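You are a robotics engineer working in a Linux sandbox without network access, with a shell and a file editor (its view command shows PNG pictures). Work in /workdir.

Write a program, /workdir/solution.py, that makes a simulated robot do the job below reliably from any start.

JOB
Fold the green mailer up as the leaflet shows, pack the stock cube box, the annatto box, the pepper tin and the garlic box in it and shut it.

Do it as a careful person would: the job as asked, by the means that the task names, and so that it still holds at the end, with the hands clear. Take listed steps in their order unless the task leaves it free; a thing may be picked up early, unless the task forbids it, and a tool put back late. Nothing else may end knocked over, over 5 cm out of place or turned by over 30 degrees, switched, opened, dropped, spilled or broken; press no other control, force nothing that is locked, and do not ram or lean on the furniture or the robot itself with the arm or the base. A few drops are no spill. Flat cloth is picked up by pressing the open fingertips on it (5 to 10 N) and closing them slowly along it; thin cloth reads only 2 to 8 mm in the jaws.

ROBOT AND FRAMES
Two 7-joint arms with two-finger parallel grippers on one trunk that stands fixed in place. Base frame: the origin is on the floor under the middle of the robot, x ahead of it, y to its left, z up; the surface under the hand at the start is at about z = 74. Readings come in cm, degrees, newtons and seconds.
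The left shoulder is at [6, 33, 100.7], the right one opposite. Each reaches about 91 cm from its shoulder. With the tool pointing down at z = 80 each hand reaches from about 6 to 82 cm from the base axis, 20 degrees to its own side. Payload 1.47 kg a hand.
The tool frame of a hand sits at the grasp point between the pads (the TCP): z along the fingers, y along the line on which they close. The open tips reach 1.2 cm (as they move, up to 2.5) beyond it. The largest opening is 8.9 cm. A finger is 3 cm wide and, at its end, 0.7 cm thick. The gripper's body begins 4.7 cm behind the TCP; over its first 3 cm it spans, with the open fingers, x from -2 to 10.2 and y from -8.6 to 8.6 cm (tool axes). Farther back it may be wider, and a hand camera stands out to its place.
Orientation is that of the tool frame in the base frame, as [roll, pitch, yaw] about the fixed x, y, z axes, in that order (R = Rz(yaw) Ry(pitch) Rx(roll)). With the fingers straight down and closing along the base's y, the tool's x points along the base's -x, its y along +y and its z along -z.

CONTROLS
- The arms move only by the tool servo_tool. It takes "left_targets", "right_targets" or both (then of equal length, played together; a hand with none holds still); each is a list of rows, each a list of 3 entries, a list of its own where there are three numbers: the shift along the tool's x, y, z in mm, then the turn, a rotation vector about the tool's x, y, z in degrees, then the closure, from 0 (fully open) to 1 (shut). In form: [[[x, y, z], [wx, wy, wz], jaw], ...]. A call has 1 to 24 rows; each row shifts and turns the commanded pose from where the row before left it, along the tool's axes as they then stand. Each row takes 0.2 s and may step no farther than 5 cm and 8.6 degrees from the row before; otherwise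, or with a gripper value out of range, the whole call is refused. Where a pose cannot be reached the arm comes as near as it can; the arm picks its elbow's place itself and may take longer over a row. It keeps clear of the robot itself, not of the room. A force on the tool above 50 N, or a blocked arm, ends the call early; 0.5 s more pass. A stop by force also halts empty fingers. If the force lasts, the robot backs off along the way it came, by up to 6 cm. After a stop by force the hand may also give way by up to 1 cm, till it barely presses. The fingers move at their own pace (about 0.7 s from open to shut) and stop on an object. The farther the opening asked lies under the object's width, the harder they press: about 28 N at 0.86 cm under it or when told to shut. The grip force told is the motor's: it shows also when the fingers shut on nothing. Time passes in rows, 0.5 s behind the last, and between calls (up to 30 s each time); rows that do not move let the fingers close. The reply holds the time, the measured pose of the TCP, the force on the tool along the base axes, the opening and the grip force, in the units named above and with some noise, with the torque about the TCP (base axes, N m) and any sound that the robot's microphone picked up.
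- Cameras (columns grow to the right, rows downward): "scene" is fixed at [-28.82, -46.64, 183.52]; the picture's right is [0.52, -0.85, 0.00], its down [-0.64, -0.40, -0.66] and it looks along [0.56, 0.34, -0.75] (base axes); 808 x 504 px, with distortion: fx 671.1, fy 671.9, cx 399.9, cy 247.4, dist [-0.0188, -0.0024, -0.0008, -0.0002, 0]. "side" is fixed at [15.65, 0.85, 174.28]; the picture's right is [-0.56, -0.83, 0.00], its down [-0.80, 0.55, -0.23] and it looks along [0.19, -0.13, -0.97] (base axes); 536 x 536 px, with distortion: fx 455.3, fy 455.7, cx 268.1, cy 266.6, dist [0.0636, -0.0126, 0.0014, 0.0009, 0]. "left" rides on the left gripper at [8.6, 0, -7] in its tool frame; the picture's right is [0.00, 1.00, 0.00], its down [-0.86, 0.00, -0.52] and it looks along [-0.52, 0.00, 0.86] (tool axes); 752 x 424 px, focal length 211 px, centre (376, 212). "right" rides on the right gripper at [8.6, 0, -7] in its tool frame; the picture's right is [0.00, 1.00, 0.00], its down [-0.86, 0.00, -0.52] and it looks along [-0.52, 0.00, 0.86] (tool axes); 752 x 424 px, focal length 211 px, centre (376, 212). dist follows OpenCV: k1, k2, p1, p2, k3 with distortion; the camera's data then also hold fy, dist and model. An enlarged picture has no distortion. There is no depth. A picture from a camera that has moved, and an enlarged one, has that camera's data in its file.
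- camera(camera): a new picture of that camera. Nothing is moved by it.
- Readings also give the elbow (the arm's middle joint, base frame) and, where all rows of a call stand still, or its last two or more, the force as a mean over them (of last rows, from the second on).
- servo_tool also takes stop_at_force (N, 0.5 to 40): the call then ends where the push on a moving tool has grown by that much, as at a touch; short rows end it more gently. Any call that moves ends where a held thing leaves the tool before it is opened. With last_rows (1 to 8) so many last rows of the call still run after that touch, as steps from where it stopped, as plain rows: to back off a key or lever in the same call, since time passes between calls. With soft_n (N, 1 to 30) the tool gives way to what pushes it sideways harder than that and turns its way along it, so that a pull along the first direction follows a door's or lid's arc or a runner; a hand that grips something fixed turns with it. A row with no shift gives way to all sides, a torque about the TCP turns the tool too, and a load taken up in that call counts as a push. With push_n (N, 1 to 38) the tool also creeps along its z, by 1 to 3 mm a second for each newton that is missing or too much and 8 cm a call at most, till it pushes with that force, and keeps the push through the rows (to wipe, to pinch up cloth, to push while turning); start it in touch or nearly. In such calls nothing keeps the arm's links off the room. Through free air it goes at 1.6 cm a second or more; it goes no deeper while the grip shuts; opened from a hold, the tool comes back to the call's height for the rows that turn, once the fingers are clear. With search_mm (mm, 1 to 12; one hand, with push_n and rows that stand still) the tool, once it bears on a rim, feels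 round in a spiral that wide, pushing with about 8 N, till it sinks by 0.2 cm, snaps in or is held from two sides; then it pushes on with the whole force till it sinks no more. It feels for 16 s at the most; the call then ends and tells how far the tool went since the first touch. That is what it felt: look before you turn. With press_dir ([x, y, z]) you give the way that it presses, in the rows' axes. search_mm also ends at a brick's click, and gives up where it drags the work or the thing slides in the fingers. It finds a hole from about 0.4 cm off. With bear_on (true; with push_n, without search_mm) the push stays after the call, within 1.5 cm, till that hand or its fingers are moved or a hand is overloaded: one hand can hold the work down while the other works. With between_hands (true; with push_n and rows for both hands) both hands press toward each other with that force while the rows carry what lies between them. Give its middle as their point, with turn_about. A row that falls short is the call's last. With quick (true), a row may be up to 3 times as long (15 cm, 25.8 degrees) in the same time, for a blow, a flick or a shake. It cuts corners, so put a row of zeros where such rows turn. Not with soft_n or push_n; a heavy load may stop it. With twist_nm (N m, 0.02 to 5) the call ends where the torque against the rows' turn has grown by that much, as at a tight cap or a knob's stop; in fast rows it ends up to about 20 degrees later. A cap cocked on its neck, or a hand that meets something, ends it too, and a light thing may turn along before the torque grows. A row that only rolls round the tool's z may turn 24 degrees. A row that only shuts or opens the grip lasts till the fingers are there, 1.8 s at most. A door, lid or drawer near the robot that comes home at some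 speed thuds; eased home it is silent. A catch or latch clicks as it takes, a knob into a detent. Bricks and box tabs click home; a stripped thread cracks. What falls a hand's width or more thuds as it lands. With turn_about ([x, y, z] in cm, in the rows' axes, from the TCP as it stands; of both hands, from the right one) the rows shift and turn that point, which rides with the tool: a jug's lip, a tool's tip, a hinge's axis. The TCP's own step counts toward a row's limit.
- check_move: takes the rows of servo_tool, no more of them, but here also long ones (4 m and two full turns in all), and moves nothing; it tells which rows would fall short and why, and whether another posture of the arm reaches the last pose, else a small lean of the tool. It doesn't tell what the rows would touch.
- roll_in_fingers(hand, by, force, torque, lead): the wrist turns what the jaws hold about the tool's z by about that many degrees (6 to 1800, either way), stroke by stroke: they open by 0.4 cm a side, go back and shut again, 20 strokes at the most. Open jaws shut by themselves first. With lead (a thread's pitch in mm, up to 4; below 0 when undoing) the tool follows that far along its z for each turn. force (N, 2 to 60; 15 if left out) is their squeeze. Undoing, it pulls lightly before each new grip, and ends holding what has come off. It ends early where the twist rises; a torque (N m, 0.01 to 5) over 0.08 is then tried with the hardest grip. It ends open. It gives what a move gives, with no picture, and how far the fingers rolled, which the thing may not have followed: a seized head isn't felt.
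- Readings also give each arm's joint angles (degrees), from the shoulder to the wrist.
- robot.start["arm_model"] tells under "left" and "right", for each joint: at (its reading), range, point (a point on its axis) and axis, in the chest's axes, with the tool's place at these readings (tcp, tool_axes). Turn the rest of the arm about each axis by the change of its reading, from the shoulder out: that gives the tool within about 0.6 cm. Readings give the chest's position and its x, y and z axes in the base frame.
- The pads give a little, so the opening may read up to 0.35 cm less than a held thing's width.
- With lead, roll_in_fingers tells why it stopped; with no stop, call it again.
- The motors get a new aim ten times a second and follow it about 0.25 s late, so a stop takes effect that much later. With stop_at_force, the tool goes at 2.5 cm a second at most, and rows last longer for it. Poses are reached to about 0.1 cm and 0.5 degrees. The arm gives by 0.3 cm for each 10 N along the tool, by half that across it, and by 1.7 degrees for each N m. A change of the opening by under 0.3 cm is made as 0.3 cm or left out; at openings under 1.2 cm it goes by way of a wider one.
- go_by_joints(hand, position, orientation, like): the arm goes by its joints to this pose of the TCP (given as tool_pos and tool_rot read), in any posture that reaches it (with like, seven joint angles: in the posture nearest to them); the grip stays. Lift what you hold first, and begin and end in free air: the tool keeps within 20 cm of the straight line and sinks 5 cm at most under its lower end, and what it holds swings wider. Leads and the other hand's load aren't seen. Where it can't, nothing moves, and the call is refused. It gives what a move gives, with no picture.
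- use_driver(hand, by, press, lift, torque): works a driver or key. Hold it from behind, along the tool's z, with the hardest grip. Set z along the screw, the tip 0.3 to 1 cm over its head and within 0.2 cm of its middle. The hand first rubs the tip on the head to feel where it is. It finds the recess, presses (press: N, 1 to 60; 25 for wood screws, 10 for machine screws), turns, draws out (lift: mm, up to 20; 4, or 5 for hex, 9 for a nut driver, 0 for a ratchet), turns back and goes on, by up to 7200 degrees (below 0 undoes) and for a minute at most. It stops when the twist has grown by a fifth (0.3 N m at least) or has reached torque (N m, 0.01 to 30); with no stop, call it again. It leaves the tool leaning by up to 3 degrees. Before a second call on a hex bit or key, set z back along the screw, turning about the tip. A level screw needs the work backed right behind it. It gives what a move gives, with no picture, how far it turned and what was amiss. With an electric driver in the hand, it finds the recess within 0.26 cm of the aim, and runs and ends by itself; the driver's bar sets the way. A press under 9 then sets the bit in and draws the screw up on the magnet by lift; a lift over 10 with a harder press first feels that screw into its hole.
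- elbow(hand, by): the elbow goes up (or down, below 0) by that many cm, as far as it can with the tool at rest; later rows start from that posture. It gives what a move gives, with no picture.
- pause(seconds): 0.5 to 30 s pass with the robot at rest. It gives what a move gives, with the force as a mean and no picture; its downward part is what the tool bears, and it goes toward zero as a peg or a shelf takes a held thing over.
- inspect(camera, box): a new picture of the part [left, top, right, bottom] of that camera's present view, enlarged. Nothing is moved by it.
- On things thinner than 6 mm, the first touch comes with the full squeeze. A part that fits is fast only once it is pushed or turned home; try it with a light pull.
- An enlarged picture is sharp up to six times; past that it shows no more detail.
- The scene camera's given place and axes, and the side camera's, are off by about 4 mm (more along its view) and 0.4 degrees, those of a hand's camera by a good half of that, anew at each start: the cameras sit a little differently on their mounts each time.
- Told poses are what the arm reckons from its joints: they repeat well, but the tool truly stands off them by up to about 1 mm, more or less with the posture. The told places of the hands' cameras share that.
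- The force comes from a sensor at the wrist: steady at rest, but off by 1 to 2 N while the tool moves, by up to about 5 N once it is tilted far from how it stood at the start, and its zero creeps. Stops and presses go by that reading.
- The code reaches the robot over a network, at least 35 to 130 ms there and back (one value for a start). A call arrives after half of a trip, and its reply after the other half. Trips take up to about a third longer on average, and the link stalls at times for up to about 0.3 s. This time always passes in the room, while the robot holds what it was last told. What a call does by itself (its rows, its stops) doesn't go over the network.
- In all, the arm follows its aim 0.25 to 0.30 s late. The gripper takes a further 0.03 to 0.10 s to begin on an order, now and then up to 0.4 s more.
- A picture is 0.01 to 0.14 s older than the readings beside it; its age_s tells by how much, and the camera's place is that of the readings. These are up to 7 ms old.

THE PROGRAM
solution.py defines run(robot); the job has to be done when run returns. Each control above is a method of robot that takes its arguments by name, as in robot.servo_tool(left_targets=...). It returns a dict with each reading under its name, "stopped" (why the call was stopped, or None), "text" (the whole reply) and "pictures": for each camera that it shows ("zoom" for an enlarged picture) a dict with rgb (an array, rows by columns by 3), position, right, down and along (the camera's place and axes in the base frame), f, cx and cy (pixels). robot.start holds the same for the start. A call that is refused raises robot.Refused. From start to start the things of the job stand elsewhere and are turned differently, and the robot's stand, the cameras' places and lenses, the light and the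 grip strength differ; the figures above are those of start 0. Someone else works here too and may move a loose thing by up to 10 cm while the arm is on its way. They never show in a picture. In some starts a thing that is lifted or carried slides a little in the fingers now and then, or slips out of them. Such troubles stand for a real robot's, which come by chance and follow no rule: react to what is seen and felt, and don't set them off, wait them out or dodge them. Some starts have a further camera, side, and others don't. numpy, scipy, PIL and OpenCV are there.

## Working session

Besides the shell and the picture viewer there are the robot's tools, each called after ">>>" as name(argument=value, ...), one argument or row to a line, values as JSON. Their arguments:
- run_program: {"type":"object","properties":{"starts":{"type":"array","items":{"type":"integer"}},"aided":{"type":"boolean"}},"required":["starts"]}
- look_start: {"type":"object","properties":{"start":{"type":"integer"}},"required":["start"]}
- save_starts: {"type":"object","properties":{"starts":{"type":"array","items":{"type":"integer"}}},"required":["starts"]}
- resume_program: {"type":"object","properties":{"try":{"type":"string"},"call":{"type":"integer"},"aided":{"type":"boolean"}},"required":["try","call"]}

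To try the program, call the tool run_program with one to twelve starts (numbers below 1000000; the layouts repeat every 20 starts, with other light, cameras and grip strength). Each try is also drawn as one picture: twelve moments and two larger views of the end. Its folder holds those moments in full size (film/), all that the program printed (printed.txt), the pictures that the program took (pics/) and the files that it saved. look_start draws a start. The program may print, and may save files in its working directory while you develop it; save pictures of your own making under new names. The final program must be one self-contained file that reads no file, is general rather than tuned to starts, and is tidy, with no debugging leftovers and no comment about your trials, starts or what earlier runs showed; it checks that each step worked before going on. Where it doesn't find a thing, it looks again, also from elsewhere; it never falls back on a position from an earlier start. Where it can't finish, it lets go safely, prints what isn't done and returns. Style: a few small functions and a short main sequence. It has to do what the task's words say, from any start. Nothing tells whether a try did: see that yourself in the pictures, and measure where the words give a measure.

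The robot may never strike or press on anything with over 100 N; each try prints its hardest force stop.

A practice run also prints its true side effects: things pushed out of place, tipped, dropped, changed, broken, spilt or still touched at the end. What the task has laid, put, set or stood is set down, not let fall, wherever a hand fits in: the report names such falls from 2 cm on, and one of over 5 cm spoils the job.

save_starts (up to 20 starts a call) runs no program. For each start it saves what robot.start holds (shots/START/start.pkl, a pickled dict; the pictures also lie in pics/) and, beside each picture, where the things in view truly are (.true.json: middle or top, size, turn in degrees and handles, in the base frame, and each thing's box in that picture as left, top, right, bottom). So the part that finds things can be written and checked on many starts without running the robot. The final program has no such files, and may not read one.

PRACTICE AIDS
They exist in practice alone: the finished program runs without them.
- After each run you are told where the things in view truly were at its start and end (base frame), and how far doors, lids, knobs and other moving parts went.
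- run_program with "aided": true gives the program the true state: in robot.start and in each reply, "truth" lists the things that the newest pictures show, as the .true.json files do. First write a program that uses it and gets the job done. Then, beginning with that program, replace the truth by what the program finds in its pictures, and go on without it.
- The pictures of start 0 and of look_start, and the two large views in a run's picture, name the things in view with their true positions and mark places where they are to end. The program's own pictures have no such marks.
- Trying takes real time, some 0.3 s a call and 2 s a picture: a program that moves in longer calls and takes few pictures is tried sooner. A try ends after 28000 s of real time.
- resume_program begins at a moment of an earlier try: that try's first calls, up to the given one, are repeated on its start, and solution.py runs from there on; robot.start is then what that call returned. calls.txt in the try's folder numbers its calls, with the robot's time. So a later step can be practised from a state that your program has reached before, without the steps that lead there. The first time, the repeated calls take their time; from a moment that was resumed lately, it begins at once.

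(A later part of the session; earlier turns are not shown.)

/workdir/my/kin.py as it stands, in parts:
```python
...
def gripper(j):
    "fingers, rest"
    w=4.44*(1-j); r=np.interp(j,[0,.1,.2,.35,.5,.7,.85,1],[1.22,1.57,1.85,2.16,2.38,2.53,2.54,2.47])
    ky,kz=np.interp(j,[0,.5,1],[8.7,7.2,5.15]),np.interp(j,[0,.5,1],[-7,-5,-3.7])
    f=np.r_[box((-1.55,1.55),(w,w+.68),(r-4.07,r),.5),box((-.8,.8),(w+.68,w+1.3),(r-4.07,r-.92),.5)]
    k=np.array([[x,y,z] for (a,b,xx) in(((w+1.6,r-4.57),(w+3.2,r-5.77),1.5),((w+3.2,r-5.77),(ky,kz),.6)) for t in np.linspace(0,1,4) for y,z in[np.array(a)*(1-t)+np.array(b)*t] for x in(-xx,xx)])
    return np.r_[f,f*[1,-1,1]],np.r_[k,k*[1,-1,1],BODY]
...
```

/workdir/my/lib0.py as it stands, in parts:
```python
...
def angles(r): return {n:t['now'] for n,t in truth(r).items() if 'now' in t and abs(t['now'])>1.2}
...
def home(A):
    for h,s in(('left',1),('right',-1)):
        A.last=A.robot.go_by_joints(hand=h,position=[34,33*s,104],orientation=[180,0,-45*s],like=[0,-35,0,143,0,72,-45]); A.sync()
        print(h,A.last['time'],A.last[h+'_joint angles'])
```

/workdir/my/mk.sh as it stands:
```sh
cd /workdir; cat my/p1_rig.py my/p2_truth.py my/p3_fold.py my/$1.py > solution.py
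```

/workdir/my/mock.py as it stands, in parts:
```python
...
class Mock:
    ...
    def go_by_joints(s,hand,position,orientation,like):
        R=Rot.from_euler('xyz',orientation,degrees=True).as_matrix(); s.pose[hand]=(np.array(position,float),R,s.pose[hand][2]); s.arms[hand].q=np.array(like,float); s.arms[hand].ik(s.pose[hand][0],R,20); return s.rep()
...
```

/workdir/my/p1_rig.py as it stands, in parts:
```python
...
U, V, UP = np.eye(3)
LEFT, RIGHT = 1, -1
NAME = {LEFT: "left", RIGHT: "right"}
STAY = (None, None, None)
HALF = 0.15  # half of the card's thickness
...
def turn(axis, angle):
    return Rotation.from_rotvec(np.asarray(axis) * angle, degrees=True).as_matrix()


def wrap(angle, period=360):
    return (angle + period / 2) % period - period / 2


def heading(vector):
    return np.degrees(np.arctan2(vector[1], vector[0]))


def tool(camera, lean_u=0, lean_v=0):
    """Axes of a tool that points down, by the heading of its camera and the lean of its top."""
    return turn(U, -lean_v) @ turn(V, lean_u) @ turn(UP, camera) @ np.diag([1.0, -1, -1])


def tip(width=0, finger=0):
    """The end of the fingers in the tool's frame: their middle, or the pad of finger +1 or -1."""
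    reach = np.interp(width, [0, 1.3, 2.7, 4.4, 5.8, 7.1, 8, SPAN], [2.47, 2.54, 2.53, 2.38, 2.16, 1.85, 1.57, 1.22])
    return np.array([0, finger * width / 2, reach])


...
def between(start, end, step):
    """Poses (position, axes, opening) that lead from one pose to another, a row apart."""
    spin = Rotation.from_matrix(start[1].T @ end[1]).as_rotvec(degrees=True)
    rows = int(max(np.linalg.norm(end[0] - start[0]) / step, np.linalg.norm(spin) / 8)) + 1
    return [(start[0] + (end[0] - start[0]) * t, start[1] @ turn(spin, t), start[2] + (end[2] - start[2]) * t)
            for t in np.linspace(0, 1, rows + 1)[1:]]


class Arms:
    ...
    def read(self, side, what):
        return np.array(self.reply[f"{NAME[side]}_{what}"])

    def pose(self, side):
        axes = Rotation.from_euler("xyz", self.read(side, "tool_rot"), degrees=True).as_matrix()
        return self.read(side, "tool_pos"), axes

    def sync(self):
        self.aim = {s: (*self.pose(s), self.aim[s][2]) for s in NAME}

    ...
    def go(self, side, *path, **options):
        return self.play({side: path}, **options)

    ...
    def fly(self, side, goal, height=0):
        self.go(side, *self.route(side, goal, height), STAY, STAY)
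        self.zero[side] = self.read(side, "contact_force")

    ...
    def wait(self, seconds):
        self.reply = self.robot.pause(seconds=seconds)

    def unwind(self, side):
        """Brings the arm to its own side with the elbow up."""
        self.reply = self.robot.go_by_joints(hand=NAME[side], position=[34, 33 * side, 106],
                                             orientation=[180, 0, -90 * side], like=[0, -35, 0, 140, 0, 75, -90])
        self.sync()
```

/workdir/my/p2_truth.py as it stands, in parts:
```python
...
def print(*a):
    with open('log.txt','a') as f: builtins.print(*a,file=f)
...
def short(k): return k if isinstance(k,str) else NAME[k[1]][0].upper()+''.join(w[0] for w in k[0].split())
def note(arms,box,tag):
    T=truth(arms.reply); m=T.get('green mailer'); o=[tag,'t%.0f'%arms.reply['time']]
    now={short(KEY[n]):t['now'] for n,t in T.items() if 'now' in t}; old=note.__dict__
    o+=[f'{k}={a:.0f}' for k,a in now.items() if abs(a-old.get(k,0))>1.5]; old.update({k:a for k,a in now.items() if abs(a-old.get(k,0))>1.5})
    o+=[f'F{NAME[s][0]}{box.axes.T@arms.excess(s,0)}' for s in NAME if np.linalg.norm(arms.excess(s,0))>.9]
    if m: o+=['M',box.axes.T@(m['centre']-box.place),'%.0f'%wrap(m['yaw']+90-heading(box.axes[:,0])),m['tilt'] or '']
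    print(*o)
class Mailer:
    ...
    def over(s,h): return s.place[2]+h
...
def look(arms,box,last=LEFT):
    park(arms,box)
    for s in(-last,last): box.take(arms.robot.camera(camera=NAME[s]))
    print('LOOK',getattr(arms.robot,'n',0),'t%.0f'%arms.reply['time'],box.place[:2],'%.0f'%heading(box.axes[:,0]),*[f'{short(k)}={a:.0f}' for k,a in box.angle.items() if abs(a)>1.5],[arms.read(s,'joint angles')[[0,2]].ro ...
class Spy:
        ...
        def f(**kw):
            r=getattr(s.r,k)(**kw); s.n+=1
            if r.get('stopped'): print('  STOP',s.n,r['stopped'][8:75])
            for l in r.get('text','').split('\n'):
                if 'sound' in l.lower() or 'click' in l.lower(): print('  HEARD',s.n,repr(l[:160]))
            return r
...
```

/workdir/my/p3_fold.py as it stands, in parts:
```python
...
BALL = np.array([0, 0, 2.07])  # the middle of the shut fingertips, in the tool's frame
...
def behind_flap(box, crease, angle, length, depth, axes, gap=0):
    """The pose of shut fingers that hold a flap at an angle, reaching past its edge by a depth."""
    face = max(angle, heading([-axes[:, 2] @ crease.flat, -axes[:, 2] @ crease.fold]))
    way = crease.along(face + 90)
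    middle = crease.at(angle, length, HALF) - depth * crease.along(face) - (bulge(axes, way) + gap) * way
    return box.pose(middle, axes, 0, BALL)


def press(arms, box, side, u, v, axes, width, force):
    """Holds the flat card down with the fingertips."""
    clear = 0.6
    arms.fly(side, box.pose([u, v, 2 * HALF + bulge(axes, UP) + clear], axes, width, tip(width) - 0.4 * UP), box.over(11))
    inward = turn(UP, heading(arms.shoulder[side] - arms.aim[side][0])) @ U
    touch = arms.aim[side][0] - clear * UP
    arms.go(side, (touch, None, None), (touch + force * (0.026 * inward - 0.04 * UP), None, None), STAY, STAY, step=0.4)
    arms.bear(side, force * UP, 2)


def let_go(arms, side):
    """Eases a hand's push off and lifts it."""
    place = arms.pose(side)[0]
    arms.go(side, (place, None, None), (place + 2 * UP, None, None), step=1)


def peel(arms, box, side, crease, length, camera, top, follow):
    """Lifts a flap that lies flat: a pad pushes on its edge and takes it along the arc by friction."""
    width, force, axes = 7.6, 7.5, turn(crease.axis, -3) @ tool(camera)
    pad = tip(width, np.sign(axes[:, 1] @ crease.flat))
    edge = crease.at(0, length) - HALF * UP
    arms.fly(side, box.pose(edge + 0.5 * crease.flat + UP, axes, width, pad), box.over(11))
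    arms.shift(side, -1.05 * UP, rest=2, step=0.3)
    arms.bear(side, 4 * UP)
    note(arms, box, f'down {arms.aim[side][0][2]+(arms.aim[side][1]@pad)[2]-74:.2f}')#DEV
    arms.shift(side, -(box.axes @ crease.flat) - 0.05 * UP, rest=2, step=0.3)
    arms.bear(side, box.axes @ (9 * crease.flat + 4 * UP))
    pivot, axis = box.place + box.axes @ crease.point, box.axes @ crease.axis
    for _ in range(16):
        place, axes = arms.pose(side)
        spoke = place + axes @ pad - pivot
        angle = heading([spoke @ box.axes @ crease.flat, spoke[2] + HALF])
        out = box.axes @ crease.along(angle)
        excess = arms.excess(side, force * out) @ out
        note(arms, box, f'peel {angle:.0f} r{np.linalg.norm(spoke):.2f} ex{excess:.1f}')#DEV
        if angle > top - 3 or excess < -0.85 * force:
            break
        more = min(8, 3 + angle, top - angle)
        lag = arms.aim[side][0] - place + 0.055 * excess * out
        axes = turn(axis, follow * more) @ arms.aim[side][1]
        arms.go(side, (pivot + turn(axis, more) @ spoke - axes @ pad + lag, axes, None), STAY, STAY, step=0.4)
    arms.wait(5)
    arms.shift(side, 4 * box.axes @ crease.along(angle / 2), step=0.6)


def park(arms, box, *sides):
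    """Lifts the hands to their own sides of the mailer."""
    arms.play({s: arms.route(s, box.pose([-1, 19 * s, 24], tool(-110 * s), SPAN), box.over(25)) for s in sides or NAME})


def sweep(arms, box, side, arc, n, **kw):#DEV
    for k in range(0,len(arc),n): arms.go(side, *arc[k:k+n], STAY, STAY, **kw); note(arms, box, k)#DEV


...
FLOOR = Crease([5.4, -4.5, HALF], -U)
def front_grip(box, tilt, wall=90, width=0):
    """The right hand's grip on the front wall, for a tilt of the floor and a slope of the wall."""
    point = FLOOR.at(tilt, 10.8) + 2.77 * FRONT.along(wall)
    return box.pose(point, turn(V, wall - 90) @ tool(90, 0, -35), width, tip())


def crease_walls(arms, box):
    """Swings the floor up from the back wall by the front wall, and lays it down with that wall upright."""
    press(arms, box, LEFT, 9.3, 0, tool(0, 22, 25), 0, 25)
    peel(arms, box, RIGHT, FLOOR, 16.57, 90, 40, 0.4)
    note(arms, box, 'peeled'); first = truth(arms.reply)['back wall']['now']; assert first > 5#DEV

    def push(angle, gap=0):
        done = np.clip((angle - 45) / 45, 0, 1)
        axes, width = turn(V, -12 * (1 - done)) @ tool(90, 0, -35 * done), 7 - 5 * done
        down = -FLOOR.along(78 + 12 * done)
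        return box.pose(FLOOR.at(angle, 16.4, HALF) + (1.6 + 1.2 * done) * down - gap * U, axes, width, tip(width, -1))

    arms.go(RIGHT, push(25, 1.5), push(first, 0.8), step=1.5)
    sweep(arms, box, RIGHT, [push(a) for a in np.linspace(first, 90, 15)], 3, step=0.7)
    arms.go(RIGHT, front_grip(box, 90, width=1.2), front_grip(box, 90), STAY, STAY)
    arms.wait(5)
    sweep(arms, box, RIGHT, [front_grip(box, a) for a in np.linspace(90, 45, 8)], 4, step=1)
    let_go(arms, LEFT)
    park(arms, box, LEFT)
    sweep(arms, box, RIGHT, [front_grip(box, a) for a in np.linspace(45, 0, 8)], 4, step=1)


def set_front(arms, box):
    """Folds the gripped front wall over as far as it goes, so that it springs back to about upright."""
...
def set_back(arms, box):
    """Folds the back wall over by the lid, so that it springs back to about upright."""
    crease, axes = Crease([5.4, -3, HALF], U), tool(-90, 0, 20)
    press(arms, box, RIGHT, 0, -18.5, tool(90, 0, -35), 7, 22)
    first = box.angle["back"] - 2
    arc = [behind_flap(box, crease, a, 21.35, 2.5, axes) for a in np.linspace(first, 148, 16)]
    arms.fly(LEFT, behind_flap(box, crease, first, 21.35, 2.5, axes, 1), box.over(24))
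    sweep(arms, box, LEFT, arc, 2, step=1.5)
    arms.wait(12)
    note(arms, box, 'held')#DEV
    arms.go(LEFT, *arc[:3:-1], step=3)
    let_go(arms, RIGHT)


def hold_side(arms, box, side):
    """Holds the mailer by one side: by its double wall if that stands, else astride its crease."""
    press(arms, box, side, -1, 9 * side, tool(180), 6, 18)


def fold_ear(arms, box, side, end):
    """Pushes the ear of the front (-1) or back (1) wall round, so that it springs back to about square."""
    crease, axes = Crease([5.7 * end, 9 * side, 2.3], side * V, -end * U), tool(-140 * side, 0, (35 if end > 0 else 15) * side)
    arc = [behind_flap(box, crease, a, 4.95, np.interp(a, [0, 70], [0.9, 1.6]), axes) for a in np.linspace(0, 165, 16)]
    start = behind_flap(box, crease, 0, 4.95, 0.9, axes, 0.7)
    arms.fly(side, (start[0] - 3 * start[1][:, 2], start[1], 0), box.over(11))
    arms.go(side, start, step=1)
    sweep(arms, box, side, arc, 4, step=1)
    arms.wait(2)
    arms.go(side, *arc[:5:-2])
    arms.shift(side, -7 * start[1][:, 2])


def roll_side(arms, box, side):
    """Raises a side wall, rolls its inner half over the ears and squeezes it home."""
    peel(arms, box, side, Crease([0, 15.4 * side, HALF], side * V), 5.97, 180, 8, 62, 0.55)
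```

View /workdir/runs/035_start0/film.png

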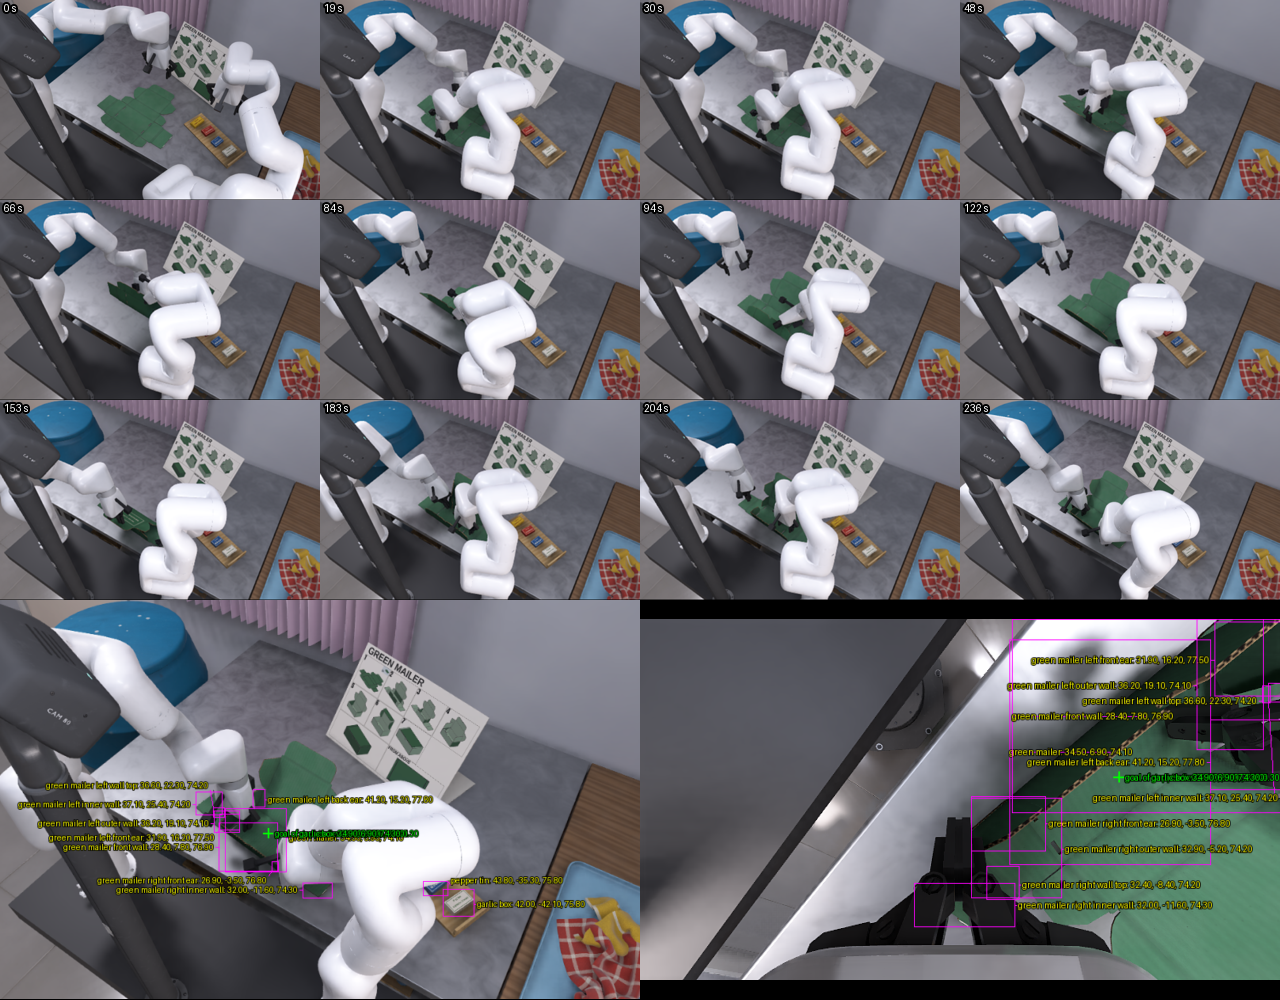

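```bash
cd /workdir/my
cat > p15_card.py <<'E'
class Crease:
    """A crease in the mailer's frame: a point on it, the way its flap runs when flat, and the way it folds."""

    def __init__(self, point, flat, fold=UP):
        self.point, self.flat, self.fold = np.array(point, float), flat, fold
        self.axis = np.cross(flat, fold)

    def along(self, angle):
        return turn(self.axis, angle) @ self.flat

    def at(self, angle, radius, behind=0):
        return self.point + radius * self.along(angle) - behind * self.along(angle + 90)


def die_cut():
    """The flat blank: each panel's parent, crease and outline."""
    def panel(parent, way, outline, mirror=None):
        outline = np.array(outline, float)
        if mirror:
            outline = np.r_[outline, outline[::-1] * mirror]
        outline = np.c_[outline, np.full(len(outline), HALF)]
        return parent, Crease(outline[0], way), outline

    panels = {
        "floor": panel(None, U, [(-5.4, 9.33), (5.4, 9.33)], (1, -1)),
        "front": panel("floor", -U, [(-5.4, 9), (-11.17, 9), (-11.17, 1.05), (-10.4, 0.72), (-10.12, 0.1)], (1, -1)),
        "back": panel("floor", U, [(5.4, 9), (11.21, 9)], (1, -1)),
        "lid": panel("back", U, [(11.21, 8.21), (21.66, 8.21)], (1, -1)),
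        "tuck": panel("lid", U, [(21.66, 7.7), (24.45, 7.7), (25.6, 7.4), (26.45, 6.55), (26.75, 5.4)], (1, -1))}
    for side in NAME:
        def beside(parent, outline, mirror=None, end=1):
            return panel(parent, side * V, np.array(outline) * [end, side], mirror)

        for wall, end in (("front", -1), ("back", 1)):
            panels[f"{wall} ear", side] = beside(wall, [(5.7, 9), (5.7, 13.6), (6.05, 13.95), (9.4, 13.95),
                                                        (10.8, 11.5), (10.95, 9)], end=end)
        panels["outer", side] = beside("floor", [(5.52, 9.33), (5.52, 15.12)], (-1, 1))
        panels["top", side] = beside(("outer", side), [(5.13, 15.12), (5.13, 15.83)], (-1, 1))
        panels["inner", side] = beside(("top", side), [(5.1, 15.83), (4.8, 21.37)], (-1, 1))
        panels["wing", side] = beside("lid", [(11.45, 8.21), (12.1, 9.9), (13.8, 11.8), (15.85, 13.05),
                                              (19.2, 13.05), (20.9, 8.21)])
    return panels


PANELS = die_cut()


def folded(angles):
    """The rotation and shift that take each panel from the flat blank to its place."""
    frames = {None: (np.eye(3), np.zeros(3))}
    for name, (parent, crease, _) in PANELS.items():
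        spin, (axes, shift) = turn(crease.axis, angles.get(name, 0)), frames[parent]
        frames[name] = axes @ spin, shift + axes @ (crease.point - spin @ crease.point)
    return frames


E
python3 - <<'E'
s=open('p3_fold.py').read()
open('p3_fold.py','w').write(s[s.index('BALL = '):])
E
echo 'cd /workdir; cat my/p1_rig.py my/p15_card.py my/p2_truth.py my/p3_fold.py my/$1.py > solution.py' > mk.sh; sh mk.sh m1
cat > col.py <<'E'
import sys; sys.path.insert(0,'/workdir/my')
from kin import gripper
from scipy.spatial import cKDTree
exec(open('/workdir/solution.py').read()); import builtins; print=builtins.print
def fill(o):
    g=np.stack(np.meshgrid(np.arange(o[:,0].min(),o[:,0].max(),.3),np.arange(o[:,1].min(),o[:,1].max(),.3)),-1).reshape(-1,2)
    g=[p for p in g if cv2.pointPolygonTest(o[:,:2].astype('f'),tuple(p),False)>0]
    e=[a+(b-a)*t for a,b in zip(o[:,:2],np.roll(o[:,:2],1,0)) for t in np.arange(0,1,.2/np.linalg.norm(b-a))]
    g=np.array(g+e); return np.c_[g,np.full(len(g),.15)]
FILL={k:fill(p[2]) for k,p in PANELS.items()}
box=Mailer(); box.place=np.zeros(3); box.axes=np.eye(3)
def near(pose,angles,skip=(),lim=1.3):
    F=folded(angles); f,b=[cKDTree(g@pose[1].T+pose[0]) for g in gripper(1-pose[2]/8.88)]; o={}
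    for k,P in FILL.items():
        Q=P@F[k][0].T+F[k][1]; d=b.query(Q)[0].min()
        if k not in skip: d=min(d,f.query(Q)[0].min())
        if d-.15<lim: o[short(k)]=round(float(d-.15),1)
    if b.data[:,2].min()<4: o['low']=round(float(b.data[:,2].min()),1)
    return o
E
cat > /tmp/e.py <<'E'
exec(open('/workdir/my/col.py').read())
for end,wall in((1,'back'),(-1,'front')):
  for cam in (105,215):
    print(wall,cam)
    for a,gap in [(0,.7)]+[(a,0) for a in (0,20,40,55,70,85,100,120,140,165)]:
        A={'front':83,'back':83,'lid':4,(wall+' ear',1):a}; R,t=folded(A)[wall]
        cr=Crease(R@[end*8.1,9,HALF]+t,V,R@UP)
        lv=np.interp(a,[55,120],[36,12]) if end>0 else 12; lu=np.interp(a,[20,70],[0,-10]) if end>0 else 0
        ax=tool(cam,lu,lv)
        p=behind_flap(box,cr,a,4.95,np.interp(a,[0,70],[.7,1.6]),ax,gap)
        print('  ',a,p[0]+p[1]@BALL,near(p,A,[(wall+' ear',1)]), near(p,A,lim=3).get('L'+wall[0]+'e'))
E
python3 /tmp/e.py
```

```text
back 105
   0 [ 8.  13.6  2.6] {'low': 3.3} 0.7
   0 [ 7.3 13.5  2.6] {'low': 3.3} 0.1
   20 [ 5.7 13.2  2.8] {'Lo': 1.3, 'low': 3.5} 0.0
   40 [ 4.5 12.8  3. ] {'low': 3.6} 0.0
   55 [ 3.7 12.3  3.1] {'low': 3.6} 0.0
   70 [ 3.2 11.7  3.1] {'Lw': 1.2} -0.0
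   85 [ 2.6 11.   3.2] {'Lw': 0.1} -0.0
   100 [ 2.2 10.1  3.3] {'Lw': 0.0} -0.0
   120 [2.  8.8 3.3] {'lid': 1.1, 'Lw': -0.1} -0.0
   140 [2.3 7.6 3.3] {'lid': -0.0, 'tuck': 1.1, 'Lw': -0.1} -0.0
   165 [3.5 6.1 3.1] {'back': 0.9, 'lid': -0.1, 'tuck': 0.1, 'Lw': -0.1} 0.0
back 215
   0 [ 8.3 13.7  2.5] {} 0.7
   0 [ 7.6 13.5  2.6] {} 0.0
   20 [ 6.1 13.4  2.8] {'Lw': 0.2} 0.0
   40 [ 4.6 12.9  3. ] {'Lw': 0.0} -0.0
   55 [ 3.8 12.5  3.1] {'Lw': 0.1} -0.0
   70 [ 3.2 11.8  3.1] {'Lw': 0.0} -0.0
   85 [ 2.6 10.9  3.2] {'Lw': 0.0} -0.0
   100 [2.2 9.8 3.3] {'Lw': 0.4} 0.0
   120 [2.2 8.4 3.3] {'lid': 0.4, 'Lw': 0.2} 0.0
   140 [2.6 7.3 3.2] {'lid': 0.1, 'tuck': 0.8, 'Lw': -0.0} 0.1
   165 [3.3 6.2 3.1] {'back': 0.6, 'lid': -0.0, 'tuck': 0.0, 'Lw': -0.0} -0.0
front 105
   0 [-8.2 14.5  2.5] {} 0.8
   0 [-7.6 14.1  2.6] {} 0.1
   20 [-6.  13.7  2.8] {} 0.2
   40 [-4.7 13.   3. ] {} 0.0
   55 [-3.9 12.5  3.1] {} -0.0
   70 [-3.2 11.8  3.1] {} -0.0
   85 [-2.6 11.1  3.2] {} 0.0
   100 [-2.1 10.2  3.3] {} 0.0
   120 [-2.   8.8  3.3] {} 0.0
   140 [-2.4  7.4  3.2] {} 0.1
   165 [-3.6  6.1  3.1] {'front': 0.6, 'Lfe': 1.2} 0.0
front 215
   0 [-8.1 14.4  2.5] {} 0.7
   0 [-7.5 14.1  2.6] {} 0.1
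   20 [-6.  13.6  2.8] {} 0.1
   40 [-4.6 12.9  3. ] {} 0.0
   55 [-3.6 12.2  3.1] {} 0.0
   70 [-3.1 11.6  3.2] {} 0.0
   85 [-2.6 10.8  3.2] {} 0.0
   100 [-2.2 10.1  3.3] {} 0.0
   120 [-2.   8.9  3.3] {} 0.0
   140 [-2.3  7.5  3.3] {} 0.0
   165 [-3.1  6.2  3.2] {'front': 0.8} -0.1
```

```bash
cd /workdir; cat > /tmp/e.py <<'E'
exec(open('/workdir/my/col.py').read())
end,wall=1,'back'
for cam in (100,135,180,210):
    print(cam)
    for a,gap in [(0,.7)]+[(a,0) for a in (30,55,80,110,140,162)]:
        A={'front':83,'back':83,'lid':4,(wall+' ear',1):a}; F=folded(A); R,t=F[wall]
        T=cKDTree(np.concatenate([FILL[k]@F[k][0].T+F[k][1] for k in('lid','tuck',('wing',1))])); g=np.concatenate(gripper(1))
        cr=Crease(R@[end*8.1,9,HALF]+t,V,R@UP); o=[]
        for lu in (5,0,-5,-10,-15,-20,-25,-30):
            for lv in range(-10,61,5):
                p=behind_flap(box,cr,a,4.95,np.interp(a,[0,70],[.7,1.2]),tool(cam,lu,lv),gap)
                if T.query(g@p[1].T+p[0])[0].min()>1.0: break
            o.append(f'{lu}:{lv}')
        print('  ',a,*o)
E
python3 /tmp/e.py
```

```text
100
   0 5:30 0:35 -5:30 -10:30 -15:25 -20:25 -25:0 -30:0
   30 5:35 0:35 -5:30 -10:30 -15:15 -20:10 -25:5 -30:-10
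   55 5:40 0:35 -5:30 -10:25 -15:25 -20:-10 -25:-10 -30:-10
   80 5:45 0:40 -5:35 -10:-10 -15:-10 -20:-10 -25:-10 -30:-10
   110 5:55 0:55 -5:50 -10:50 -15:-10 -20:-10 -25:-10 -30:-10
   140 5:60 0:60 -5:60 -10:60 -15:60 -20:-10 -25:-10 -30:-10
   162 5:60 0:60 -5:60 -10:60 -15:60 -20:60 -25:60 -30:-10
135
   0 5:45 0:45 -5:40 -10:35 -15:20 -20:25 -25:20 -30:5
   30 5:30 0:30 -5:30 -10:30 -15:20 -20:-10 -25:-10 -30:-10
   55 5:40 0:35 -5:30 -10:-10 -15:-10 -20:-10 -25:-10 -30:-10
   80 5:45 0:40 -5:35 -10:-10 -15:-10 -20:-10 -25:-10 -30:-10
   110 5:55 0:50 -5:45 -10:-10 -15:-10 -20:-10 -25:-10 -30:-10
   140 5:60 0:60 -5:55 -10:50 -15:35 -20:-10 -25:-10 -30:-10
   162 5:60 0:60 -5:60 -10:60 -15:60 -20:40 -25:-10 -30:-10
180
   0 5:45 0:40 -5:40 -10:40 -15:40 -20:35 -25:35 -30:0
   30 5:50 0:50 -5:45 -10:45 -15:40 -20:5 -25:-10 -30:-10
   55 5:50 0:50 -5:20 -10:20 -15:-10 -20:-10 -25:-10 -30:-10
   80 5:40 0:30 -5:30 -10:-10 -15:-10 -20:-10 -25:-10 -30:-10
   110 5:50 0:45 -5:40 -10:-10 -15:-10 -20:-10 -25:-10 -30:-10
   140 5:60 0:55 -5:50 -10:50 -15:-10 -20:-10 -25:-10 -30:-10
   162 5:60 0:60 -5:60 -10:60 -15:55 -20:-10 -25:-10 -30:-10
210
   0 5:20 0:25 -5:30 -10:35 -15:40 -20:40 -25:35 -30:30
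   30 5:45 0:45 -5:45 -10:45 -15:45 -20:40 -25:-10 -30:-10
   55 5:55 0:50 -5:50 -10:45 -15:-10 -20:-10 -25:-10 -30:-10
   80 5:60 0:55 -5:50 -10:-10 -15:-10 -20:-10 -25:-10 -30:-10
   110 5:60 0:60 -5:60 -10:-10 -15:-10 -20:-10 -25:-10 -30:-10
   140 5:60 0:60 -5:60 -10:60 -15:-10 -20:-10 -25:-10 -30:-10
   162 5:60 0:60 -5:60 -10:60 -15:60 -20:-10 -25:-10 -30:-10
```

```bash
cd /workdir/my
cat > m2.py <<'E'


def main(arms,box):
    for s in NAME: arms.unwind(s)
    for x in(36,48):
        arms.go(LEFT,(np.array([x,33,84.]),tool(-90),0))
        for h in range(-140,-281,-20):
            try: arms.go(LEFT,(None,tool(h),0),STAY)
            except Failed as e: print(str(e)[:200]); break
            print(x,h,arms.read(LEFT,'joint angles'),arms.read(LEFT,'elbow'))
        for h in(-200,-160,-120,-90):
            arms.go(LEFT,(None,tool(h),0),STAY)
        print('back',arms.read(LEFT,'joint angles'),arms.read(LEFT,'elbow'))
        r=arms.reply=arms.robot.elbow(hand='left',by=20); arms.sync(); print('elbow',arms.read(LEFT,'joint angles'),arms.read(LEFT,'elbow'),r['time'])
        arms.unwind(LEFT); print(arms.read(LEFT,'joint angles'),arms.reply['time'])
E
sh mk.sh m2
```

```text
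(no output)
```

>>> run_program(
  starts=[0],
  aided=true,
)

```text
start 0: the program ran to its end; ended at 54 s after 28 calls; force stops 0; side effects: none; picture: runs/036_start0/film.png
truly, at the start (base frame, cm): green mailer middle [34.1, 6.5, 74.1], turned -96.0 degrees; stock cube box middle [48.9, -22.3, 75.8], turned 162.0 degrees; green mailer inside top [34.5, 6.5, 74.3], turned -96.0 degrees; annatto box middle [47.1, -29.1, 75.8], turned 155.0 degrees; pepper tin middle [43.8, -35.3, 75.8], turned 161.0 degrees; garlic box middle [42.0, -42.1, 75.8], turned 157.0 degrees; green mailer right lid wing middle [49.4, -5.4, 74.1], turned to 0.0 degrees (shut 90.0, open 0.0); green mailer right back ear middle [41.0, -5.6, 74.1], turned to 0.0 degrees (shut 90.0, open 0.0); green mailer lid middle [50.4, 4.8, 74.1], turned to -0.0 degrees (shut 90.0, open 0.0); green mailer back wall middle [42.4, 5.7, 74.1], turned to -0.0 degrees (shut 90.0, open 0.0); seasoning board middle [45.2, -32.9, 75.6], turned 159.0 degrees; green mailer tuck flap middle [58.2, 4.0, 74.1], turned to -0.0 degrees (shut 90.0, open 0.0); green mailer right outer wall middle [32.8, -5.6, 74.1], turned to -0.0 degrees (shut 90.0, open 0.0); green mailer right wall top middle [32.5, -8.9, 74.1], turned to 0.0 degrees (shut 90.0, open 0.0); green mailer left lid wing middle [51.6, 15.1, 74.1], turned to 0.0 degrees (shut 90.0, open 0.0); green mailer right inner wall middle [32.2, -12.0, 74.1], turned to 0.0 degrees (shut 90.0, open 0.0)
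truly, at the end (base frame, cm): green mailer middle [34.1, 6.5, 74.1], turned -96.0 degrees; stock cube box middle [48.9, -22.3, 75.8], turned 162.0 degrees; green mailer inside top [34.5, 6.5, 74.3], turned -96.0 degrees; annatto box middle [47.1, -29.1, 75.8], turned 155.0 degrees; pepper tin middle [43.8, -35.3, 75.8], turned 161.0 degrees; garlic box middle [42.0, -42.1, 75.8], turned 157.0 degrees; green mailer left inner wall middle [36.0, 25.1, 74.1], turned to 0.0 degrees (shut 90.0, open 0.0); seasoning board middle [45.2, -32.9, 75.6], turned 159.0 degrees; green mailer left wall top middle [35.7, 22.0, 74.1], turned to 0.0 degrees (shut 90.0, open 0.0); green mailer left outer wall middle [35.3, 18.7, 74.1], turned to -0.0 degrees (shut 90.0, open 0.0); green mailer left front ear middle [27.1, 18.7, 74.1], turned to -0.0 degrees (shut 90.0, open 0.0); green mailer left back ear middle [43.4, 17.0, 74.1], turned to 0.0 degrees (shut 90.0, open 0.0); green mailer right inner wall middle [32.2, -12.0, 74.1], turned to 0.0 degrees (shut 90.0, open 0.0); green mailer right wall top middle [32.5, -8.9, 74.1], turned to 0.0 degrees (shut 90.0, open 0.0); green mailer left lid wing middle [51.6, 15.1, 74.1], turned to 0.0 degrees (shut 90.0, open 0.0); green mailer front wall middle [25.9, 7.4, 74.1], turned to 0.0 degrees (shut 90.0, open 0.0)
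truly, parts that move: green mailer right lid wing turns from 90 (shut) to 0 (open) degrees: 0 at the start, 0 to 0 on the way, 0 at the end; green mailer right back ear turns from 90 (shut) to 0 (open) degrees: 0 at the start, 0 to 0 on the way, 0 at the end; green mailer lid turns from 90 (shut) to 0 (open) degrees: -0 at the start, -0 to -0 on the way, -0 at the end; green mailer back wall turns from 90 (shut) to 0 (open) degrees: -0 at the start, -0 to -0 on the way, -0 at the end; green mailer tuck flap turns from 90 (shut) to 0 (open) degrees: -0 at the start, -0 to -0 on the way, -0 at the end; green mailer right outer wall turns from 90 (shut) to 0 (open) degrees: -0 at the start, -0 to -0 on the way, -0 at the end; green mailer right wall top turns from 90 (shut) to 0 (open) degrees: 0 at the start, 0 to 0 on the way, 0 at the end; green mailer left lid wing turns from 90 (shut) to 0 (open) degrees: 0 at the start, 0 to 0 on the way, 0 at the end
```

```bash
cd /workdir; cat $(ls -d runs/* | tail -1)/log.txt
```

```text
36 -140 [  11.3  -21.6  -12.4  160.9   -7.1   40.5 -134.6] [  0.3  35.3 129.8]
36 -160 [  13.1  -21.8  -14.4  161.    -8.3   40.5 -153.9] [  0.3  35.7 129.8]
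36 -180 [  16.8  -21.9  -18.4  160.6  -10.4   40.8 -172.5] [  0.5  36.4 129.7]
36 -200 [  47.1  -31.2  -50.8  159.3  -33.5   46.9 -174.9] [  0.6  44.8 127.5]
36 -220 [  69.5  -58.3  -70.9  155.6  -59.4   68.7 -175.5] [  2.2  57.2 117.6]
left hand out of reach, approached as far as the arm can: row 3 (row 3: joint 2, 7 at its end (1 is at the shoulder); short by 0.1 cm and 5.0 degrees)
back [ 80.1 -87.6 -73.  153.8 -73.8  95.4 -35.1] [  5.9  62.6 103.5]
elbow [ 61.  -43.6 -64.2 157.5 -48.5  56.4 -53.3] [  1.1  51.5 123.5] 27.6
[  1.4 -39.4  -0.9 135.6  -0.6  83.6 -89.2] 29.7
48 -140 [   1.3    2.    -1.3  137.6   -0.2   40.6 -139.9] [ 12.3  33.  129.8]
48 -160 [   0.8    2.    -0.8  137.7   -0.3   40.4 -159.9] [ 12.2  33.  129.8]
48 -180 [ -84.5   42.1   89.1  133.5  -51.6   59.1 -142.6] [ 13.1  52.1 122.4]
48 -200 [ -84.5   46.1   90.2  133.2  -55.    62.1 -160.6] [ 13.2  53.5 121. ]
48 -220 [ -83.9   58.6   93.2  132.2  -64.    71.8 -175.3] [ 13.9  57.2 116.2]
left hand out of reach, approached as far as the arm can: row 2 (row 2: joint 7 at its end (1 is at the shoulder); short by 0.0 cm and 6.0 degrees)
back [-78.3  92.  103.5 130.1 -82.6 101.9 -37.9] [ 16.9  60.7 100.9]
elbow [-84.2  48.1  90.5 132.8 -56.3  63.7 -49.6] [ 13.4  54.1 120.3] 51.3
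[  1.3 -39.3  -0.9 135.5  -0.5  83.8 -89.2] 53.9
```

```bash
cd /workdir/my
cat >> col.py <<'E'
def sdf(P,pose):
    q=(P-pose[0])@pose[1]; w=pose[2]/2; r=tip(pose[2])[2]; x,y,z=q[:,0],abs(q[:,1]),q[:,2]
    def bx(x,y,z,X,Y,Z,rad=0):
        d=np.stack([np.maximum(lo+rad*k-c,c-hi+rad*k) for c,(lo,hi),k in((x,X,1),(y,Y,0),(z,Z,1))]); 
        if rad: d=np.stack([np.hypot(np.maximum(d[0],0),np.maximum(d[2],0))+np.minimum(np.maximum(d[0],d[2]),0)-rad,d[1]])
        return np.linalg.norm(np.maximum(d,0),axis=0)+np.minimum(d.max(0),0)
    def seg(a,b,rad,X):
        a,b=np.array(a),np.array(b); p=np.c_[y,z]-a; t=np.clip(p@(b-a)/((b-a)@(b-a)),0,1); d=np.stack([np.linalg.norm(p-t[:,None]*(b-a),axis=1)-rad,abs(x)-X])
        return np.linalg.norm(np.maximum(d,0),axis=0)+np.minimum(d.max(0),0)
    ky,kz=np.interp(w,[0,2.2,4.44],[5.15,7.2,8.7]),np.interp(w,[0,2.2,4.44],[-3.7,-5,-7])
    return np.min([bx(x,y,z,(-1.55,1.55),(w,w+.68),(r-4.07,r),.4),bx(x,y,z,(-.8,.8),(w,w+1.3),(r-4.07,r-.92)),seg((w+1,r-4.5),(w+2.6,r-5.8),.6,1.5),seg((w+1,r-4.5),(2,-6.5),.6,1.5),seg((w+2.6,r-5.8),(ky-.6,kz),.6,.6),
        bx(x,y,z,(-2.4,2.4),(-9,5.15),(-9,-4.7)),bx(x,y,z,(-3.5,3.5),(-9,4.6),(-25,-9)),bx(x,y,z,(-5.7,0),(-9,2),(-12,-8.2)),bx(x,y,z,(7.5,10.8),(-9,1.2),(-10,-6.6)),bx(x,y,z,(0,8),(-9,1),(-14,-9))],axis=0)
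def gap(pose,A,keys):
    F=folded(A); return sdf(np.concatenate([FILL[k]@F[k][0].T+F[k][1] for k in keys]),pose).min()-.15
def pushsim(path,A,key,off=np.zeros(3),watch=()):
    A=dict(A); a=top=A.get(key,0); a0=a; o={}; tr=[]
    for i,(p,q) in enumerate(zip(path,path[1:])):
        for P in between(p,q,.25):
            P=(P[0]+off,P[1],P[2]); g=lambda b:gap(P,{**A,key:b},[key]); rest=max(a0,.66*top-15)
            if g(a)<-.03:
                ok=[b for d in range(1,40) for b in(a+d,a-d) if b<173 and g(b)>=-.03][:1]
                if not ok: o.setdefault('JAM',i)
                else: a=ok[0]
            while abs(a-rest)>2 and g(a+2*np.sign(rest-a))>=-.03: a+=2*np.sign(rest-a)
            top=max(top,a)
            for k in watch:
                d=gap(P,{**A,key:a},[k])
                if d<o.get(short(k),(.5,))[0]: o[short(k)]=(round(float(d),1),i)
        tr.append(int(a))
    return tr,o
E
cat > /tmp/e.py <<'E'
exec(open('/workdir/my/col.py').read())
def path(wall,end,wa):
    R,t=folded({wall:wa})[wall]; cr=Crease(R@[end*7.7,9,HALF]+t,V,R@UP)
    def at(a,gap=0):
        K=[0,30,55,80,140,162]
        ax=tool(180,np.interp(a,K,[-5,-12,-15,-12,-18,-20]),np.interp(a,K,[45,45,30,15,10,10])) if end>0 else tool(180,0,10)
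        return behind_flap(box,cr,a,4.95,np.interp(a,[0,70],[1.0 if end>0 else .7,1.3]),ax,gap)
    s=at(0,.8); e=at(80)
    return [(s[0]-8*s[1][:,2],s[1],0),s]+[at(a) for a in (0,15,30,45,60,80,100,120,140,162,140,120,100,80)]+[(e[0]-8*e[1][:,2],e[1],0)]
for wall,end in(('back',1),('front',-1)):
  for off in([0,0,0],[.5,.5,0],[-.5,.5,0],[.5,-.5,0],[-.5,-.5,0]):
    print(wall,off,*pushsim(path(wall,end,83),{'front':83,'back':83,'lid':4},(wall+' ear',1),np.array(off),[('wing',1),'lid','tuck',wall,('outer',1)]))
E
sh mk.sh m1; python3 /tmp/e.py
```

```text
back [0, 0, 0] [0, 0, 15, 30, 45, 60, 80, 100, 120, 140, 161, 141, 121, 101, 93, 93] {'Lw': (0.5, 6)}
back [0.5, 0.5, 0] [0, 0, 8, 21, 36, 51, 71, 92, 115, 140, 167, 141, 115, 97, 97, 97] {'Lw': (0.1, 6)}
back [-0.5, 0.5, 0] [0, 4, 19, 32, 45, 57, 75, 92, 109, 127, 152, 128, 110, 92, 86, 86] {}
back [0.5, -0.5, 0] [0, 0, 11, 27, 44, 63, 86, 110, 134, 152, 171, 153, 135, 111, 99, 99] {'Lw': (-0.0, 6)}
back [-0.5, -0.5, 0] [0, 7, 23, 40, 55, 68, 86, 106, 122, 139, 158, 140, 122, 106, 90, 90] {'Lw': (0.3, 2)}
front [0, 0, 0] [0, 0, 15, 30, 45, 60, 79, 100, 120, 139, 162, 140, 120, 100, 92, 92] {}
front [0.5, 0.5, 0] [0, 0, 16, 31, 43, 57, 75, 91, 110, 127, 152, 128, 110, 92, 86, 86] {}
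front [-0.5, 0.5, 0] [0, 0, 6, 22, 36, 50, 71, 91, 116, 140, 167, 141, 117, 97, 97, 97] {}
front [0.5, -0.5, 0] [0, 7, 23, 39, 54, 69, 87, 105, 122, 139, 158, 140, 122, 106, 90, 90] {}
front [-0.5, -0.5, 0] [0, 0, 10, 27, 45, 63, 86, 111, 133, 152, 171, 153, 133, 111, 99, 99] {}
```

```bash
cd /workdir/my; python3 - <<'E'
s=open('p3_fold.py').read()
s=s.replace("def peel(arms, box, side, crease, length, camera, top, follow):","def peel(arms, box, side, crease, length, camera, force):")
s=s.replace("width, force, axes = 7.6, 7.5, turn","top, follow, width, axes = 40, 0.4, 7.6, turn").replace("(9 * crease.flat + 4 * UP)","((force + 1.5) * crease.flat + 4 * UP)")
s=s.replace("box.over(11))","box.over(24))")
a=s.index("def park"); b=s.index("def sweep")
s=s[:a]+'''def lift(arms, box, side, crease, length, camera, force):
    """Stands a flat flap up against the pad of an open finger."""
    peel(arms, box, side, crease, length, camera, force)
    note(arms, box, 'peeled'); first = 10#DEV

    def push(angle, gap=0):
        done = np.clip((angle - 45) / 45, 0, 1)
        axes, width = turn(crease.axis, -12 * (1 - done)) @ tool(camera), 7 - 3 * done
        point = crease.at(angle, length - 0.2, HALF) + (1.6 + 1.2 * done) * axes[:, 2] + gap * crease.flat
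        return box.pose(point, axes, width, tip(width, np.sign(axes[:, 1] @ crease.flat)))

    arms.go(side, push(25, 1.5), push(first, 0.8), step=1.5)
    sweep(arms, box, side, [push(a) for a in np.linspace(first, 88, 15)], 5, step=0.7)


def park(arms, box, *sides):
    """Lifts the hands to their own sides of the mailer."""
    for side in sides or NAME:
        arms.go(side, (np.maximum(arms.aim[side][0], [-99, -99, box.over(26)]), None, None))
        arms.swing(side, box.pose([-3, 19 * side, 25], tool(-70 * side)))


'''+s[b:]
a=s.index("    peel(arms, box, RIGHT, FLOOR"); b=s.index("    arms.go(RIGHT, front_grip(box, 90, width=1.2)")
s=s[:a]+"    lift(arms, box, RIGHT, FLOOR, 16.57, 90, 7.5)\n"+s[b:]
a=s.index("def hold_side")
s=s[:a]+'''def hold_side(arms, box, side):
    """Holds the mailer down astride the crease of a side that lies flat."""
    press(arms, box, side, -0.5, 9.3 * side, tool(180), 5.5, 22)


def fold_ear(arms, box, side, wall):
    """Pushes the ear of the front or back wall round, so that it springs back to about square."""
    axes, shift = folded(box.angle)[wall]
    back = wall == "back"
    crease = Crease(axes @ [7.7 if back else -7.7, 9 * side, HALF] + shift, side * V, axes @ UP)

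    def poke(angle, gap=0):
        lean = [np.interp(angle, [0, 30, 55, 80, 160], past_wing) if back else plain
                for plain, past_wing in ((0, [-5, -13, -16, -13, -20]), (10, [45, 45, 36, 15, 10]))]
        depth = np.interp(angle, [0, 70], [1, 1.3])
        return behind_flap(box, crease, angle, 4.95, depth, tool(180, lean[0], lean[1] * side), gap)

    arc = [poke(a) for a in np.linspace(0, 165, 16)]
    arms.fly(side, drawn_back(poke(0, 0.8), 8), box.over(24))
    arms.go(side, poke(0, 0.8), step=1.5)
    sweep(arms, box, side, arc, 8, step=1)
    arms.wait(3)
    arms.go(side, *arc[:6:-2], drawn_back(arc[7], 8))


def drawn_back(pose, by):
    return pose[0] - by * pose[1][:, 2], *pose[1:]


def roll_side(arms, box, side):
    """Raises a side wall, rolls its inner half over the ears and squeezes it home."""
    def finger(v, h, lean, width):
        return box.pose([0, v * side, h], tool(180, 0, lean * side), width, tip(width, -side))

    lift(arms, box, side, Crease([0, 9.33 * side, HALF], side * V), 12.04, 180, 5.5)
    arms.wait(3)
    arms.go(side, finger(13, 11, 0, 7), finger(22, 12, 10, 1), finger(21.5, 5.5, 10, 1), step=2)
    note(arms, box, 'behind')#DEV
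    sweep(arms, box, side, [finger(*f) for f in (
        (18, 5.8, 10, 1), (14.9, 7.6, 10, 2), (11.3, 9, 15, 4), (8, 8.9, 20, 5.5), (6.3, 7.8, 22, 5.5), (5.4, 6.2, 22, 4.9),
        (5.7, 4.4, 15, 4), (6.9, 3, 6, 2.6), (8.1, 2.5, 0, 1.4), (8.97, 2.5, 0, 0))], 1, step=0.5)
'''
open('p3_fold.py','w').write(s)
s=open('p1_rig.py').read()
a=s.index("    def unwind")
s=s[:a]+'''    def swing(self, side, goal):
        """Goes to a pose by the joints, which leaves the elbow up and the wrist unwound."""
        bearing = heading(goal[0] - self.shoulder[side])
        like = [-side * bearing, -10, 0, 120, 0, 70, side * wrap(heading(goal[1][:, 0]) - bearing)]
        self.reply = self.robot.go_by_joints(
            hand=NAME[side], position=goal[0].tolist(), like=[float(q) for q in like],
            orientation=Rotation.from_matrix(goal[1]).as_euler("xyz", degrees=True).tolist())
        self.aim[side] = (*self.pose(side), self.aim[side][2])


'''
open('p1_rig.py','w').write(s)
E
cat > m1.py <<'E'


def main(arms,box):
    for s in NAME: arms.swing(s,(np.array([34,33*s,106.]),tool(-90*s)))
    look(arms,box)
    crease_walls(arms,box)
    set_front(arms,box); look(arms,box); box.angle['back']=43; set_back(arms,box); look(arms,box)
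    for s in(LEFT,RIGHT):
        box.angle.update(back=83,front=83)
        hold_side(arms,box,-s)
        for e in('back','front'): fold_ear(arms,box,s,e)
        let_go(arms,-s); look(arms,box,RIGHT)
    hold_side(arms,box,LEFT); roll_side(arms,box,RIGHT)
E
sh mk.sh m1
```

```text
(no output)
```

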